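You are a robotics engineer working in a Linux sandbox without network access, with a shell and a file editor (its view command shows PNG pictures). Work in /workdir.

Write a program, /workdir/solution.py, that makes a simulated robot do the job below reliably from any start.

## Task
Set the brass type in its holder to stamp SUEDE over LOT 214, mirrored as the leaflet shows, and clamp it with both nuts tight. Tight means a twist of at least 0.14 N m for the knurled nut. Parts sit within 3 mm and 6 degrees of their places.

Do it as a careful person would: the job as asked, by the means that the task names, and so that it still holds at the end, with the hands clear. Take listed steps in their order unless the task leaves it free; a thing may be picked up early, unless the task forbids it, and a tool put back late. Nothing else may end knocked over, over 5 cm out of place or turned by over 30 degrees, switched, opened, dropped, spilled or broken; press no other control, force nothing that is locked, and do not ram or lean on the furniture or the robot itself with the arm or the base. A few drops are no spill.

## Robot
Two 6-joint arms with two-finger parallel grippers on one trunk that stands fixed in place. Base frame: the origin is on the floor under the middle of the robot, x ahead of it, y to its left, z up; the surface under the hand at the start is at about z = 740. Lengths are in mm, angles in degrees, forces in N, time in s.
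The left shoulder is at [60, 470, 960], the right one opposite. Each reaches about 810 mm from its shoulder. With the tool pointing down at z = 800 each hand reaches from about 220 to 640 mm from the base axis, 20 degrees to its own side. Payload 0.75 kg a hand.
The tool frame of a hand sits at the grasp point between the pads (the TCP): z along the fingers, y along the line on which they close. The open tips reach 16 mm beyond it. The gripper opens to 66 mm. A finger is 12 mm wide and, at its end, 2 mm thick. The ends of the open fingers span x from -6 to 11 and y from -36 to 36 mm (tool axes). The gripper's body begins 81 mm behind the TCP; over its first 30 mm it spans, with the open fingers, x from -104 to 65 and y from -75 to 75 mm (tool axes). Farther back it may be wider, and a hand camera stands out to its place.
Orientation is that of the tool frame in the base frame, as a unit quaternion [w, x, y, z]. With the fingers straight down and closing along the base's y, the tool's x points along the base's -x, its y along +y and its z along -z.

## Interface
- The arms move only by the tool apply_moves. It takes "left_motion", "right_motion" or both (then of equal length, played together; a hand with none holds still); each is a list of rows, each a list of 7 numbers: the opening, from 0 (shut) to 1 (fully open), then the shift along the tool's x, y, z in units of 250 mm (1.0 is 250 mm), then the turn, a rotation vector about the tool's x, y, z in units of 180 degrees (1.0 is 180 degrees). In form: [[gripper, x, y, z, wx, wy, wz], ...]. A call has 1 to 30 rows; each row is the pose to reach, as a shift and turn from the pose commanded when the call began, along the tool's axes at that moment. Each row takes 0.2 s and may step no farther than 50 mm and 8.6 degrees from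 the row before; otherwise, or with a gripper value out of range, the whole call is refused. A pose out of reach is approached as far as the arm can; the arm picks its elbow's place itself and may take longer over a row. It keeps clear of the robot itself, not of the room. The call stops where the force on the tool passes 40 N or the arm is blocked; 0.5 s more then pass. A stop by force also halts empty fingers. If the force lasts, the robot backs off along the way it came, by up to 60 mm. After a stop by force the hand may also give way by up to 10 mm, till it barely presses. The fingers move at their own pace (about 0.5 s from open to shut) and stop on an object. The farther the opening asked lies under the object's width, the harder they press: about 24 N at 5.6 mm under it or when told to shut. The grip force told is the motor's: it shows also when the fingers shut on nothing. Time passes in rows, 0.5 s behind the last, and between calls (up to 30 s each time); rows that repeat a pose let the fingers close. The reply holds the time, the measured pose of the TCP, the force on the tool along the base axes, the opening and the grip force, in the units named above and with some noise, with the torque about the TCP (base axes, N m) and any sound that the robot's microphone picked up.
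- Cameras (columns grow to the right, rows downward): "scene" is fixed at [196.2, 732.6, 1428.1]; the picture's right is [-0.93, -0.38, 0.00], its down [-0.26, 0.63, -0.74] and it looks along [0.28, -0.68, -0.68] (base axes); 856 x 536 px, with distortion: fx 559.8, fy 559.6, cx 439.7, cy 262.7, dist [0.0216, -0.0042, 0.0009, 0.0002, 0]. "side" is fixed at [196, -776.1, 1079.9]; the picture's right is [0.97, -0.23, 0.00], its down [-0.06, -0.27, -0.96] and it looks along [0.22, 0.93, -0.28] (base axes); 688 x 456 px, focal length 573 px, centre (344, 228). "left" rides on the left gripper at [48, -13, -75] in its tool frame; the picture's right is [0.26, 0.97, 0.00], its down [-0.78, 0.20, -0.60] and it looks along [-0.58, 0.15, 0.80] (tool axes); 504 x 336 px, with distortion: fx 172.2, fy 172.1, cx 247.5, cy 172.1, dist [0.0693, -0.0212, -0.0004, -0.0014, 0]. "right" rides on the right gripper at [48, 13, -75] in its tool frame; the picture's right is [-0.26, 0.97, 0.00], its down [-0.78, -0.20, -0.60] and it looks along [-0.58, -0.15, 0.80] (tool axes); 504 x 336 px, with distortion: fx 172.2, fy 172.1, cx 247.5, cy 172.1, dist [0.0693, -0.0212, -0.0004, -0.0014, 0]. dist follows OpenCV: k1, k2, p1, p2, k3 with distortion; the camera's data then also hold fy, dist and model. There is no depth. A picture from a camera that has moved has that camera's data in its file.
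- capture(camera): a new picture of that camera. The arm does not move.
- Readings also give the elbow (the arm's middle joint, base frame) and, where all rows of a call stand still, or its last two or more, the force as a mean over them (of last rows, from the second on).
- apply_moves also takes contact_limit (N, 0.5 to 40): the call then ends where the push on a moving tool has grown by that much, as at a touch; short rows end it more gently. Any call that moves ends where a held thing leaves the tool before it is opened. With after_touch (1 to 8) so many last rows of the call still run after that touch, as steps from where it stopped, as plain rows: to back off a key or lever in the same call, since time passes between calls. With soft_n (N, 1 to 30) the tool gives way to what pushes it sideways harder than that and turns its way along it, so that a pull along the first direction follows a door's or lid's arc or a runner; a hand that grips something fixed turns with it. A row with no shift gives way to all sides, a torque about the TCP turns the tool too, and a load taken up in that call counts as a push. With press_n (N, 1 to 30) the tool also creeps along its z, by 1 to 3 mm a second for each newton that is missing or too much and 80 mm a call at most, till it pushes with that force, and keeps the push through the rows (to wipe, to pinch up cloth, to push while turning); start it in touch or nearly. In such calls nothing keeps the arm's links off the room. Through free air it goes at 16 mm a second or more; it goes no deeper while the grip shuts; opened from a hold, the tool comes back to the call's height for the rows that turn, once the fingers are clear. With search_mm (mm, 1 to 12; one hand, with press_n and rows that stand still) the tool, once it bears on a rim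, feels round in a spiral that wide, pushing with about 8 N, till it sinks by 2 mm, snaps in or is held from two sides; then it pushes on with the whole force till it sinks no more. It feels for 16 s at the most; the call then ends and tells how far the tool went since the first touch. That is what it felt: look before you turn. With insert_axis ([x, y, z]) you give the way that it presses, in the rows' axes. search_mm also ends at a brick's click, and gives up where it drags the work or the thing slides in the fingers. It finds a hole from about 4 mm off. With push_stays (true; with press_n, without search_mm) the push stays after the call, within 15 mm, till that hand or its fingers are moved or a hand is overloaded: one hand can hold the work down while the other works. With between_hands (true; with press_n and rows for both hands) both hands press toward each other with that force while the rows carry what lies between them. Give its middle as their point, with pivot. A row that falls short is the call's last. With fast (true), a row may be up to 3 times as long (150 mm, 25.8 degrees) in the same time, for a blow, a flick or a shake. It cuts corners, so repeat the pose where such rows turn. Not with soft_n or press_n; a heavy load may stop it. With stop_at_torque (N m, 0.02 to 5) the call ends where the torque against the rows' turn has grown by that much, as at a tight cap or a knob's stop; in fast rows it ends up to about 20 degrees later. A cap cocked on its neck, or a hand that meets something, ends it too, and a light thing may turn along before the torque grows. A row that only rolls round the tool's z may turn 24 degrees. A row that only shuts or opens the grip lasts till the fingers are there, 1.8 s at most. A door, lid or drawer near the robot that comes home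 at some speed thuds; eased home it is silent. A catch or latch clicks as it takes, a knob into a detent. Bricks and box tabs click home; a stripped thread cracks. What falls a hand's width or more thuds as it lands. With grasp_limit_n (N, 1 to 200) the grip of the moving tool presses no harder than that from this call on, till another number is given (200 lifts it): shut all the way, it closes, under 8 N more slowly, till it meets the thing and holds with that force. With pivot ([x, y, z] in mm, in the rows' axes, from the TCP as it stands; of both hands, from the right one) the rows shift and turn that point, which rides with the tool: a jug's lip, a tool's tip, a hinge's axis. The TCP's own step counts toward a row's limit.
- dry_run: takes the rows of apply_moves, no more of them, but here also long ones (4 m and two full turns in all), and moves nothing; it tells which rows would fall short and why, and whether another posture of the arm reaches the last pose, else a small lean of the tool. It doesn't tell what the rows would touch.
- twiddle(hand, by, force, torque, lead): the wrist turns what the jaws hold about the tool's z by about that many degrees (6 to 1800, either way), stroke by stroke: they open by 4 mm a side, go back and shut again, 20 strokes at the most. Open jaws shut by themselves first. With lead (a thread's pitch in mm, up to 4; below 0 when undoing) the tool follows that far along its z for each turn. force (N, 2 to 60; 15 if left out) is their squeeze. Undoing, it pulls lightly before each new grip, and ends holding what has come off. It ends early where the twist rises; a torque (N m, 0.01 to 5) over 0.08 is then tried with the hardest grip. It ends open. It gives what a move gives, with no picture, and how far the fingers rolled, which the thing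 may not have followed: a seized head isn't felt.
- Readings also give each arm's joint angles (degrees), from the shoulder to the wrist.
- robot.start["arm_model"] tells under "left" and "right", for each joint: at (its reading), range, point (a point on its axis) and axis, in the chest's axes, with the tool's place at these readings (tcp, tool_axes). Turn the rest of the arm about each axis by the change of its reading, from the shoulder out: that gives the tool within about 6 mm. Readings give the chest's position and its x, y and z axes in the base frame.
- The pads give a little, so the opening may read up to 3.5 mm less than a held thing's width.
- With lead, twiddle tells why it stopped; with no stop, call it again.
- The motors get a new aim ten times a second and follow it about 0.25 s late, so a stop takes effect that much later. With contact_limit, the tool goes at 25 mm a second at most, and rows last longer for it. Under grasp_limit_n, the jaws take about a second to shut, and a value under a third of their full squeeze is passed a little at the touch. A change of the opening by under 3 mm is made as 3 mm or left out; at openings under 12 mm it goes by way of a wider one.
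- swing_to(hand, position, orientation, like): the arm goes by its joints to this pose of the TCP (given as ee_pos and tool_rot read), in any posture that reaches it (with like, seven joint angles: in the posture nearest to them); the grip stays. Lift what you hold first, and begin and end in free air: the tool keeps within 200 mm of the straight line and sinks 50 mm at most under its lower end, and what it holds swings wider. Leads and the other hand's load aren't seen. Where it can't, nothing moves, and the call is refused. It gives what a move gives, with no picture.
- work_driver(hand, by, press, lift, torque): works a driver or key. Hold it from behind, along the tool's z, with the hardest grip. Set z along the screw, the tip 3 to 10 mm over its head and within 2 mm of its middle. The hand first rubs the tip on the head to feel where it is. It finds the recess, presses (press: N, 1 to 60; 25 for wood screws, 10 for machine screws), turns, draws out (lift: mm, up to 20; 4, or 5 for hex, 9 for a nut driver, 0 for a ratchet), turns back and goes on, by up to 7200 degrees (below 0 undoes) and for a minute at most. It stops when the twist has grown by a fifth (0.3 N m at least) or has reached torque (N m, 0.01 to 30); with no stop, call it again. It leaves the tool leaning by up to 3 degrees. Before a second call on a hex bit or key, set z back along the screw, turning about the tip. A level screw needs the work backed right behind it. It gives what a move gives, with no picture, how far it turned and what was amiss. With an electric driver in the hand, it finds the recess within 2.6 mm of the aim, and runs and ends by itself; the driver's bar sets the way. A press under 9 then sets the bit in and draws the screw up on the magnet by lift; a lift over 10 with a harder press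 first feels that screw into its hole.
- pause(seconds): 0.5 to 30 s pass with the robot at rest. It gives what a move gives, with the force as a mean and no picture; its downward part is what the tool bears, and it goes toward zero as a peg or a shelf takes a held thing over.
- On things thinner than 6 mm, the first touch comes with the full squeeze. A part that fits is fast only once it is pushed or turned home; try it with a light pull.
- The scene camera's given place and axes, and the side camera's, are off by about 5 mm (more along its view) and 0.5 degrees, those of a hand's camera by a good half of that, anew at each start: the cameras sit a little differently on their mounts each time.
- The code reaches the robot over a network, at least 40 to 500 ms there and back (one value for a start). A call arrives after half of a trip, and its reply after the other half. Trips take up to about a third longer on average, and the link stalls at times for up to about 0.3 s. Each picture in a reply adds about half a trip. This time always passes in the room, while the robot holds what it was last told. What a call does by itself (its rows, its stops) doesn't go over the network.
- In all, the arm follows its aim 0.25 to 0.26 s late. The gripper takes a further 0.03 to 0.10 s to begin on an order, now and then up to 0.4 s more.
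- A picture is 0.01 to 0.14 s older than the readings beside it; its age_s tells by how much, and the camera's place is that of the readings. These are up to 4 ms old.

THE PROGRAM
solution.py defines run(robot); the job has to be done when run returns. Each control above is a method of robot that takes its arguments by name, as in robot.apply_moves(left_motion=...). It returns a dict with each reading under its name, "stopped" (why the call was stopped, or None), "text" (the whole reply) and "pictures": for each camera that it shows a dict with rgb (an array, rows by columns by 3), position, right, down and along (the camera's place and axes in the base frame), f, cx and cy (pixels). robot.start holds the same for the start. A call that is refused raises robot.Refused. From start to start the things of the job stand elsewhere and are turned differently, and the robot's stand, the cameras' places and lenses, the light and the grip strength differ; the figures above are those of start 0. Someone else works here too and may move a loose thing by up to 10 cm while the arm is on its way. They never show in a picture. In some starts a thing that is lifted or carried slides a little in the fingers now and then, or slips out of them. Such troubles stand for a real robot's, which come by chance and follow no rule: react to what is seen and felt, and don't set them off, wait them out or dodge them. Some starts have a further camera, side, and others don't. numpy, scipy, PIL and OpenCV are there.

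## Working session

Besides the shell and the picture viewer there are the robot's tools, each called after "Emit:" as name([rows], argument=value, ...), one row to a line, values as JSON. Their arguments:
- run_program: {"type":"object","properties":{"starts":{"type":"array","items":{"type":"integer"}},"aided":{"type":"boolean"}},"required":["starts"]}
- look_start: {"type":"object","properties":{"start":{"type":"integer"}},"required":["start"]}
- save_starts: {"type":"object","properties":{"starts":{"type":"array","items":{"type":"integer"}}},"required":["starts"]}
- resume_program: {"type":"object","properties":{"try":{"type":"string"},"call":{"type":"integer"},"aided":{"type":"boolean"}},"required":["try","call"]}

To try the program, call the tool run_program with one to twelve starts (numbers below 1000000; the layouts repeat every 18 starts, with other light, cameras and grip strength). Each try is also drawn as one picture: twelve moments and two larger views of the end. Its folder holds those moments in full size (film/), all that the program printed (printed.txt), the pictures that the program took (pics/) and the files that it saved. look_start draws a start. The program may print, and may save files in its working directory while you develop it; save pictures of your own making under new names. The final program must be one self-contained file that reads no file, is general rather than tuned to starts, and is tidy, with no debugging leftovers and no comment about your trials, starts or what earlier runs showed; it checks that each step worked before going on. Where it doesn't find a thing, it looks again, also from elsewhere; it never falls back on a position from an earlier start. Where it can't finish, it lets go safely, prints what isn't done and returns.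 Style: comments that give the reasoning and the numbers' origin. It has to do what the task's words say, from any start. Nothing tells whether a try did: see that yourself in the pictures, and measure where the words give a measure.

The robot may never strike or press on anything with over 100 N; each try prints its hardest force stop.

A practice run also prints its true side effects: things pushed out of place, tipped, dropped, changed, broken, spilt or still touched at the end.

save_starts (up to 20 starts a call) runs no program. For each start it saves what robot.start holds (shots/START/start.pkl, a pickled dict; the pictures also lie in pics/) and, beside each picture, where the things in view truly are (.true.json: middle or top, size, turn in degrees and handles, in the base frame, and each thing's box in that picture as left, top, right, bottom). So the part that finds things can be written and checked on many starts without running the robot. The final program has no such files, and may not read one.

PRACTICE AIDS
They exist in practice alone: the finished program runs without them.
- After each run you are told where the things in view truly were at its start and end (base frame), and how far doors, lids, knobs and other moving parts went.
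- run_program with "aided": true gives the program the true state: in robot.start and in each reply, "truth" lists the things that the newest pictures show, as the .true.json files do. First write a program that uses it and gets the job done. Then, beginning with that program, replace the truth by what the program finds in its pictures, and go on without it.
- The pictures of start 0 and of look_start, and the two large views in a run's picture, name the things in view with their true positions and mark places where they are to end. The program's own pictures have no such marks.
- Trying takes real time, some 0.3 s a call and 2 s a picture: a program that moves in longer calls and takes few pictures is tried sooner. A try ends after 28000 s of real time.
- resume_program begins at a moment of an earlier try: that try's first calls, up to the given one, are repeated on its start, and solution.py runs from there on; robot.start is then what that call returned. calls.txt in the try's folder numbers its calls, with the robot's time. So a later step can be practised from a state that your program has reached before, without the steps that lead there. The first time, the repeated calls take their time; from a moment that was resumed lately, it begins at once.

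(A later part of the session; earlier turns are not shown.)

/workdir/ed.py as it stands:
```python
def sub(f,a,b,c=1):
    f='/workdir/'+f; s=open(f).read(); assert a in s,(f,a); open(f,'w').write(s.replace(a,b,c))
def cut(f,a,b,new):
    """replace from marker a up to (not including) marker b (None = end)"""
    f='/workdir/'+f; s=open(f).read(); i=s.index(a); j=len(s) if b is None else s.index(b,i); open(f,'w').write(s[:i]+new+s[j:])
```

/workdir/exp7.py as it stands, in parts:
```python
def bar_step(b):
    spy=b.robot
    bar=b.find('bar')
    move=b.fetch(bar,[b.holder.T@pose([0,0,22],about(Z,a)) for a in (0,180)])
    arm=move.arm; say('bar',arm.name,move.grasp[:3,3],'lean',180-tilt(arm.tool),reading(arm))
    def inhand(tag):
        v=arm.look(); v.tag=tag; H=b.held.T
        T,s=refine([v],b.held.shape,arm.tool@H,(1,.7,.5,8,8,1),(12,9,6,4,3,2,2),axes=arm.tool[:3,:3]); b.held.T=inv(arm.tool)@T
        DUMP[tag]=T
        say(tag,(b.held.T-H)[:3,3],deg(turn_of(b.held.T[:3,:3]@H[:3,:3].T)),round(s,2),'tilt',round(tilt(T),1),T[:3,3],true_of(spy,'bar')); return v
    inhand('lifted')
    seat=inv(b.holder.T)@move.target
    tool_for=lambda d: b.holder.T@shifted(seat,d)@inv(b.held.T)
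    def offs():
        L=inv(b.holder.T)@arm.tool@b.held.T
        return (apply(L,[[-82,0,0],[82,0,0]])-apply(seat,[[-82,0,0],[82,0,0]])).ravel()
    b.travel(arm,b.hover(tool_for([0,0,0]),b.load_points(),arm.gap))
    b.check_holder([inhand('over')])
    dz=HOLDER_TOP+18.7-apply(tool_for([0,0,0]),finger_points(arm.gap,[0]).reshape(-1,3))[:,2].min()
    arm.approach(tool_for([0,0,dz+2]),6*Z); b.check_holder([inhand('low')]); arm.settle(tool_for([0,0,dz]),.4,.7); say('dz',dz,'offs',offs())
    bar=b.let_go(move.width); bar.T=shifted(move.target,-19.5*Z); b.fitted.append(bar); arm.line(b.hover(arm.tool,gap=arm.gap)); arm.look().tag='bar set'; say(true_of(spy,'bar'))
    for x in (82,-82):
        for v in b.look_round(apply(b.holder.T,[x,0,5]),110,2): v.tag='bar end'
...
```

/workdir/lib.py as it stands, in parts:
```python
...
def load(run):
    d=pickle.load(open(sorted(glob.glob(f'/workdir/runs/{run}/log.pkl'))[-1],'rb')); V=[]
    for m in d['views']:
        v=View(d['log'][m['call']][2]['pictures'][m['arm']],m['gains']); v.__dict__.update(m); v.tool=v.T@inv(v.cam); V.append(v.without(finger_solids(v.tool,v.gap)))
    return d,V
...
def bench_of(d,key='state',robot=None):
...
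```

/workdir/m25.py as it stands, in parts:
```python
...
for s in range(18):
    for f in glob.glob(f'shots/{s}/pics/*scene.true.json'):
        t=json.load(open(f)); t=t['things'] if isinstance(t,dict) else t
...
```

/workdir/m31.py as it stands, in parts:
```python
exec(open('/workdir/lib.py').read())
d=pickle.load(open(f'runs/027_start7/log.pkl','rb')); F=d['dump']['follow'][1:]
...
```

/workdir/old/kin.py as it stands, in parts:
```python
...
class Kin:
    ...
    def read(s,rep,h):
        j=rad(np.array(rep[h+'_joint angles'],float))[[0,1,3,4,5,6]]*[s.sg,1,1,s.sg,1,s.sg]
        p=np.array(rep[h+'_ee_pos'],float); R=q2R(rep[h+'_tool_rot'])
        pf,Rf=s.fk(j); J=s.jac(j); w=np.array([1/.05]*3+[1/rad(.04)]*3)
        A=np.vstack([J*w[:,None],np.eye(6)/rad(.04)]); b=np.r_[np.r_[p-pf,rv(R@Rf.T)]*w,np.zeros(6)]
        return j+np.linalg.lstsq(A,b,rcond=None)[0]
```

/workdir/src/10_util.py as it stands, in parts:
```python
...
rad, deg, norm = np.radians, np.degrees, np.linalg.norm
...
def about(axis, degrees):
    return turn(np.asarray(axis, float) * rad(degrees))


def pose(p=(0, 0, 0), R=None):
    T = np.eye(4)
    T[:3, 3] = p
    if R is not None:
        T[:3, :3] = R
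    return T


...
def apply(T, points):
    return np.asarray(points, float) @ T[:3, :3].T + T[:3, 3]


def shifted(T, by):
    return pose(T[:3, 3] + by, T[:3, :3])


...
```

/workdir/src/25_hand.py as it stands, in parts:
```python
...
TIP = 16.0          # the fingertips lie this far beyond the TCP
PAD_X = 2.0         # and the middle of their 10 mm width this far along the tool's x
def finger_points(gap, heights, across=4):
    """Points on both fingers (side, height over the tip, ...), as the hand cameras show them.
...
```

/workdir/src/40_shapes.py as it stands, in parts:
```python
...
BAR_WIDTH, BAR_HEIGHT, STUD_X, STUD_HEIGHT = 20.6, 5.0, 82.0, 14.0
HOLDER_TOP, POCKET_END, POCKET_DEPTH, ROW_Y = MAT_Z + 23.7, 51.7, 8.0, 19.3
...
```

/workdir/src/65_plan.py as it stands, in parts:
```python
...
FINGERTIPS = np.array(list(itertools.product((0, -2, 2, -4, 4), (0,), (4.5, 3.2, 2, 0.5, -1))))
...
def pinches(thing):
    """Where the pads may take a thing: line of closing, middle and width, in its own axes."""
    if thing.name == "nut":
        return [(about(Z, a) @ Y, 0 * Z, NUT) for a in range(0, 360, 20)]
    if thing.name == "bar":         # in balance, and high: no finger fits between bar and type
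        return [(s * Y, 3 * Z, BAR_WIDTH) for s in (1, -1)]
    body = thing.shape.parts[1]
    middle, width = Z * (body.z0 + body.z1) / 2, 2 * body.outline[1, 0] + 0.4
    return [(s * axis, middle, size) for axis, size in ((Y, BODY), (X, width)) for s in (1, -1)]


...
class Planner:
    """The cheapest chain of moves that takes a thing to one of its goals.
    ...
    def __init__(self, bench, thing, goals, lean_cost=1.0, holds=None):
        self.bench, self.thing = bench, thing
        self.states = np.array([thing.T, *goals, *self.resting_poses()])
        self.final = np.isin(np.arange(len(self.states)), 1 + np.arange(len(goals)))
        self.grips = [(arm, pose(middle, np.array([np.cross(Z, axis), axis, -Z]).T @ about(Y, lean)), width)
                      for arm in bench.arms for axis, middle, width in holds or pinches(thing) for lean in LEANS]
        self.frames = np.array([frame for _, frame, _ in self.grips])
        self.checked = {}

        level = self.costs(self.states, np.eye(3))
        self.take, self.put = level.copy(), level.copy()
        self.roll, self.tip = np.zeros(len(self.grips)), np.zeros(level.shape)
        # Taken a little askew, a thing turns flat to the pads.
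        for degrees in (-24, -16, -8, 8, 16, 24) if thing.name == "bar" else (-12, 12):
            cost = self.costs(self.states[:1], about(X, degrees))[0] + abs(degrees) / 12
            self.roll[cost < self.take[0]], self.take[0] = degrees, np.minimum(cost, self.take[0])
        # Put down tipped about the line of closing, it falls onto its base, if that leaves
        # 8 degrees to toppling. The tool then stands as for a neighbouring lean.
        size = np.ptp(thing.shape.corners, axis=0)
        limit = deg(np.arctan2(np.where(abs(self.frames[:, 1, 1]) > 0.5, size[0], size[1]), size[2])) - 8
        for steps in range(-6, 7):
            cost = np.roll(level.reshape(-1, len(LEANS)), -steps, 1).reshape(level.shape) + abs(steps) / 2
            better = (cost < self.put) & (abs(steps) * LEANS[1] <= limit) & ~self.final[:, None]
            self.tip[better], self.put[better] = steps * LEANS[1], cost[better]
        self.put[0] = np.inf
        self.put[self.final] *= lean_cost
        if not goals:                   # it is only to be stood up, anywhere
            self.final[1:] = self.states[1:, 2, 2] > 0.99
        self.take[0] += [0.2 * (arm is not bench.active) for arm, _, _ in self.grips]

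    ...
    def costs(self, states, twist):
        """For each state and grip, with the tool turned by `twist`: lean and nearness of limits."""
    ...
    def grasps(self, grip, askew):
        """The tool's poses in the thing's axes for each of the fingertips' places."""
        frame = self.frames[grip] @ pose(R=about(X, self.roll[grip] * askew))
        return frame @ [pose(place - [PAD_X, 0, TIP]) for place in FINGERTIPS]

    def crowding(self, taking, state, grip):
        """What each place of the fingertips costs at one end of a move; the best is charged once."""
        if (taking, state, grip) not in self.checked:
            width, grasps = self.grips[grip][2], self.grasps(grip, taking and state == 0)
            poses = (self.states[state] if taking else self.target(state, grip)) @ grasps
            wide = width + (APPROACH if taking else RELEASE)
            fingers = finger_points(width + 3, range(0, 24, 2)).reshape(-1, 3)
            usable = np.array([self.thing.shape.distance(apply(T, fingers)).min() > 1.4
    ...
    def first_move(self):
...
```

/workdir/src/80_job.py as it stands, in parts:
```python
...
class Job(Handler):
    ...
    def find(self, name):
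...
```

View /workdir/o.png

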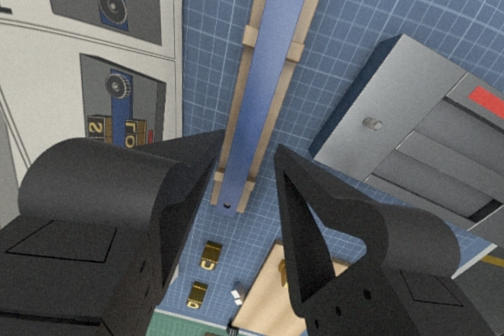

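```bash
cd /workdir && python3 - <<'E'
from ed import *
sub('src/65_plan.py','''    if thing.name == "bar":         # in balance, and high: no finger fits between bar and type
        return [(s * Y, 3 * Z, BAR_WIDTH) for s in (1, -1)]''','''    if thing.name == "bar":         # in balance; held off its middle it droops and slips out
        return [(s * Y, 0 * Z, BAR_WIDTH) for s in (1, -1)]''')
sub('src/65_plan.py','''        for degrees in (-24, -16, -8, 8, 16, 24) if thing.name == "bar" else (-12, 12):
            cost = self.costs(self.states[:1], about(X, degrees))[0] + abs(degrees) / 12''','''        for degrees in (-16, -12, -8, -4, 4, 8, 12, 16) if thing.name == "bar" else (-12, 12):
            cost = self.costs(self.states[:1], about(X, degrees))[0] + abs(degrees) / (2 if thing.name == "bar" else 12)''')
sub('src/65_plan.py','''        frame = self.frames[grip] @ pose(R=about(X, self.roll[grip] * askew))
''','''        frame = self.frames[grip]
        if self.thing.name == "bar":
            # No finger fits between bar and type, so the tips end flush with its underside.
            pads = apply(frame, finger_points(BAR_WIDTH, np.arange(8))[0].reshape(-1, 3) - [PAD_X, 0, TIP])
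            pads[:, 2] -= (lowest := pads[:, 2].min() + BAR_HEIGHT / 2 - 0.3)
            frame = shifted(frame, [frame[0, 3] - pads[pads[:, 2] < BAR_HEIGHT / 2, 0].mean(), 0, -lowest])
        frame = frame @ pose(R=about(X, self.roll[grip] * askew))
        if self.thing.name == "bar":
            return np.array([frame @ pose([-PAD_X, 0, -TIP])] * len(FINGERTIPS))
''')
for f in ('exp7.py','exp8.py'): sub(f,"pose([0,0,22]","pose([0,0,21]")
E
cat > m32.py <<'E'
exec(open('/workdir/lib.py').read())
d,V=load('028_start7'); b=bench_of(d); b.loose=[b.find('bar')]; b.rest=None; b.layout.fixtures=[]
for s in range(18):
    t=json.load(open(glob.glob(f'shots/{s}/pics/*scene.true.json')[0])); t=t['things'] if isinstance(t,dict) else t
    g=lambda w:[x for x in t if w in x['name']]
    if not g('bar') or not g('holder'): print(s,'-'); continue
    B,H=g('bar')[0],g('holder')[0]; off=np.array([-18,30,0]); bar=b.loose[0]
    bar.T=pose(B['centre']+off,about(Z,B['yaw'])); b.holder.T=pose([*(H['centre']+off)[:2],HOLDER_TOP],about(Z,H['yaw']))
    try:
        P=Planner(b,bar,[b.holder.T@pose([0,0,21],about(Z,a)) for a in (0,180)]); m=P.first_move(); z=m.grasp[:3,2]
        r=f'{m.arm.name} lean {deg(np.arctan2(z[0],-z[2])):.0f} roll {deg(np.arcsin(z[1])):.0f}'
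    except Trouble: r='NONE'
    st=[min(norm((apply(b.holder.T,[x,0,0])-off-a.shoulder)[:2]) for a in b.arms) for x in (82,-82)]
    print(s,B['centre'],B['yaw'],H['centre'],H['yaw'],r,np.round(st))
E
python3 m32.py; ./build.sh explib.py exp7.py
```

```text
0 [535.0, 70.0, 758.0] -90.0 [375.0, 50.0, 759.0] -8.0 left lean 7 roll 0 [586. 471.]
1 [576.0, 160.0, 758.0] -84.0 [413.0, 146.0, 759.0] 159.0 left lean 7 roll 0 [404. 556.]
2 [534.0, 104.0, 758.0] -83.0 [416.0, 55.0, 759.0] -87.0 left lean 0 roll 0 [571. 484.]
3 [599.0, 59.0, 758.0] -98.0 [487.0, 6.0, 759.0] -83.0 left lean 30 roll 8 [589. 566.]
4 [533.0, 173.0, 758.0] -89.0 [407.0, 170.0, 759.0] -90.0 left lean 0 roll 0 [516. 410.]
5 [591.0, 34.0, 758.0] -84.0 [490.0, 15.0, 759.0] -89.0 left lean 38 roll 0 [590. 568.]
6 [604.0, 57.0, 758.0] -94.0 [456.0, 72.0, 759.0] -93.0 left lean 30 roll 8 [604. 510.]
7 [552.0, 151.0, 758.0] -90.0 [400.0, 200.0, 759.0] -1.0 left lean 0 roll 0 [502. 372.]
8 [541.0, 89.0, 758.0] -95.0 [390.0, 48.0, 759.0] 1.0 left lean 7 roll 0 [589. 491.]
9 [555.0, 62.0, 758.0] -97.0 [369.0, 76.0, 759.0] -99.0 left lean 15 roll 0 [551. 449.]
10 [593.0, 123.0, 758.0] -100.0 [437.0, 184.0, 759.0] -174.0 left lean 23 roll 0 [417. 536.]
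11 [576.0, 137.0, 758.0] -83.0 [419.0, 88.0, 759.0] -173.0 left lean 7 roll 0 [480. 576.]
12 [569.0, 121.0, 758.0] -84.0 [478.0, 115.0, 759.0] -91.0 left lean 7 roll 0 [604. 500.]
13 [545.0, 147.0, 758.0] -84.0 [422.0, 130.0, 759.0] -77.0 left lean 0 roll 0 [567. 431.]
14 [535.0, -30.0, 758.0] -90.0 [409.0, -38.0, 759.0] -91.0 left lean 30 roll 0 [493. 552.]
15 [588.0, 121.0, 758.0] -83.0 [457.0, 170.0, 759.0] -90.0 left lean 15 roll 0 [551. 453.]
16 [536.0, -51.0, 758.0] -94.0 [445.0, -16.0, 759.0] -88.0 right lean -38 roll 0 [537. 556.]
17 [657.0, 73.0, 758.0] -93.0 [501.0, 83.0, 759.0] 92.0 NONE [534. 646.]
```

Emit:
run_program(starts=[4,7], aided=true)

```text
start 4: the program ran to its end; ended at 228 s after 90 calls; force stops 0; side effects: none; picture: runs/029_start4/film.png
truly, at the start (base frame, mm): type holder middle [407.0, 170.0, 759.0], turned -90.0 degrees; brass type middle [602.0, -190.0, 753.0], turned -39.0 degrees; brass type middle [336.0, 226.0, 753.0], turned -170.0 degrees; brass type middle [527.0, 4.0, 753.0], turned -16.0 degrees; brass type middle [557.0, 503.0, 753.0], turned 151.0 degrees; brass type middle [290.0, 101.0, 753.0], turned 56.0 degrees; brass type middle [326.0, 156.0, 753.0], turned 22.0 degrees; brass type middle [291.0, 314.0, 753.0], turned 85.0 degrees; brass type middle [598.0, -115.0, 753.0], turned -171.0 degrees; spacer block middle [418.0, 302.0, 760.0], turned 172.0 degrees; brass type middle [436.0, 530.0, 753.0], turned -72.0 degrees; brass type middle [478.0, 253.0, 753.0], turned 52.0 degrees; brass type middle [301.0, -110.0, 753.0], turned 136.0 degrees; clamp bar middle [533.0, 173.0, 758.0], turned -89.0 degrees; knurled nut middle [307.0, 440.0, 744.0], turned -79.0 degrees; knurled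 nut middle [545.0, -48.0, 744.0], turned -25.0 degrees
truly, at the end (base frame, mm): type holder middle [407.0, 170.0, 759.0], turned -90.0 degrees; brass type middle [602.0, -190.0, 753.0], turned -39.0 degrees; brass type middle [336.0, 226.0, 753.0], turned -170.0 degrees; brass type middle [527.0, 4.0, 753.0], turned -16.0 degrees; brass type middle [557.0, 503.0, 753.0], turned 151.0 degrees; brass type middle [290.0, 101.0, 753.0], turned 56.0 degrees; brass type middle [326.0, 156.0, 753.0], turned 22.0 degrees; brass type middle [291.0, 314.0, 753.0], turned 85.0 degrees; brass type middle [598.0, -115.0, 753.0], turned -171.0 degrees; spacer block middle [418.0, 302.0, 760.0], turned 172.0 degrees; brass type middle [436.0, 530.0, 753.0], turned -72.0 degrees; brass type middle [478.0, 253.0, 753.0], turned 52.0 degrees; brass type middle [301.0, -110.0, 753.0], turned 136.0 degrees; clamp bar middle [533.0, 173.0, 758.0], turned -89.0 degrees; knurled nut middle [307.0, 440.0, 744.0], turned -79.0 degrees; knurled nut middle [545.0, -48.0, 744.0], turned -25.0 degrees
EXC Trouble('no way was found to move the bar')

start 7: the program ran to its end; ended at 231 s after 104 calls; force stops 0; side effects: none; picture: runs/029_start7/film.png
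truly, at the start (base frame, mm): type holder middle [400.0, 200.0, 759.0], turned -1.0 degrees; brass type middle [460.0, -117.0, 763.0], turned 144.0 degrees; brass type middle [578.0, 447.0, 753.0], turned 154.0 degrees; brass type middle [439.0, 108.0, 753.0], turned 5.0 degrees; brass type middle [329.0, 399.0, 753.0], turned 31.0 degrees; brass type middle [515.0, 412.0, 753.0], turned 93.0 degrees; brass type middle [557.0, -18.0, 753.0], turned -129.0 degrees; brass type middle [564.0, 331.0, 753.0], turned -107.0 degrees; brass type middle [492.0, 113.0, 753.0], turned 168.0 degrees; spacer block middle [474.0, 408.0, 760.0], turned -143.0 degrees; brass type middle [524.0, 281.0, 753.0], turned 43.0 degrees; brass type middle [467.0, 63.0, 753.0], turned -77.0 degrees; brass type middle [330.0, -167.0, 753.0], turned -152.0 degrees; clamp bar middle [552.0, 151.0, 758.0], turned -90.0 degrees; knurled nut middle [631.0, 488.0, 744.0], turned 89.0 degrees; knurled nut middle [509.0, -153.0, 744.0], turned 176.0 degrees
truly, at the end (base frame, mm): type holder middle [400.0, 200.0, 759.0], turned -1.0 degrees; brass type middle [460.0, -117.0, 763.0], turned 144.0 degrees; brass type middle [582.0, 531.0, 753.0], turned 151.0 degrees; brass type middle [439.0, 108.0, 753.0], turned 5.0 degrees; brass type middle [329.0, 399.0, 753.0], turned 31.0 degrees; brass type middle [515.0, 412.0, 753.0], turned 93.0 degrees; brass type middle [557.0, -18.0, 753.0], turned -129.0 degrees; brass type middle [564.0, 331.0, 753.0], turned -107.0 degrees; brass type middle [492.0, 113.0, 753.0], turned 168.0 degrees; spacer block middle [474.0, 408.0, 760.0], turned -143.0 degrees; brass type middle [524.0, 281.0, 753.0], turned 43.0 degrees; brass type middle [467.0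, 63.0, 753.0], turned -77.0 degrees; brass type middle [330.0, -167.0, 753.0], turned -152.0 degrees; clamp bar middle [552.0, 151.0, 758.0], turned -90.0 degrees; knurled nut middle [631.0, 488.0, 744.0], turned 89.0 degrees; knurled nut middle [509.0, -153.0, 744.0], turned 176.0 degrees
EXC Trouble('no way was found to move the bar')
```

```bash
cd /workdir && for s in 4 7; do tail -n +3 runs/029_start$s/say.txt | cut -c1-620; done
```

```text
[80 210s] TROUBLE no way was found to move the bar
[82 214s] TROUBLE no way was found to move the bar
[84 218s] TROUBLE no way was found to move the bar
[86 221s] TROUBLE no way was found to move the bar
[88 224s] TROUBLE no way was found to move the bar
[90 228s] TROUBLE no way was found to move the bar
[90 228s] Traceback (most recent call last):
  File "solution.py", line 1837, in run
    try: main(spy)
         ~~~~^^^^^
  File "solution.py", line 1916, in main
    b.insist(bar_step,b)
    ~~~~~~~~^^^^^^^^^^^^
  File "solution.py", line 1716, in insist
    return step(*details)
  File "solution.py", line 1877, in bar_step
    move=b.fetch(bar,[b.holder.T@pose([0,0,21],about(Z,a)) for a in (0,180)])
  File "solution.py", line 1683, in fetch
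    move = Planner(self, thing, goals, lean_cost).first_move()
  File "solution.py", line 1593, in first_move
    raise Trouble(f"no way was found to move the {self.thing.name}")
<run_path>.Trouble: no way was found to move the bar

[94 217s] TROUBLE no way was found to move the bar
[96 220s] TROUBLE no way was found to move the bar
[98 223s] TROUBLE no way was found to move the bar
[100 226s] TROUBLE no way was found to move the bar
[102 229s] TROUBLE no way was found to move the bar
[104 231s] TROUBLE no way was found to move the bar
[104 231s] Traceback (most recent call last):
  File "solution.py", line 1837, in run
    try: main(spy)
         ~~~~^^^^^
  File "solution.py", line 1916, in main
    b.insist(bar_step,b)
    ~~~~~~~~^^^^^^^^^^^^
  File "solution.py", line 1716, in insist
    return step(*details)
  File "solution.py", line 1877, in bar_step
    move=b.fetch(bar,[b.holder.T@pose([0,0,21],about(Z,a)) for a in (0,180)])
  File "solution.py", line 1683, in fetch
    move = Planner(self, thing, goals, lean_cost).first_move()
  File "solution.py", line 1593, in first_move
    raise Trouble(f"no way was found to move the {self.thing.name}")
<run_path>.Trouble: no way was found to move the bar
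```

```bash
cd /workdir && ls && wc -l src/*
```

```text
__pycache__
build.sh
cal.pkl
calls.py
ed.py
exp1.py
exp10.py
exp2.py
exp3.py
exp4.py
exp5.py
exp6.py
exp7.py
exp8.py
exp9.py
explib.py
fric.pkl
glyphs.pkl
glyphs2.pkl
items.pkl
lib.py
m1.py
m10.py
m11.py
m12.py
m13.py
m14.py
m15.py
m16.py
m17.py
m18.py
m19.py
m2.py
m20.py
m21.py
m22.py
m23.py
m24.py
m25.py
m26.py
m27.py
m28.py
m29.py
m3.py
m30.py
m31.py
m32.py
m4.py
m5.py
m6.py
m7.py
m8.py
m9.py
mont.py
o.png
old
pics
plot.py
probe.pkl
runs
shots
solution.py
src
start0
survey.py
v
vs0.pkl
   93 src/10_util.py
  199 src/20_camera.py
   43 src/25_hand.py
  294 src/30_arm.py
  173 src/40_shapes.py
   56 src/45_fit.py
  203 src/50_find.py
   83 src/55_layout.py
  279 src/60_bench.py
  170 src/65_plan.py
  130 src/70_handle.py
   78 src/80_job.py
   39 src/dev.py
 1840 total
```

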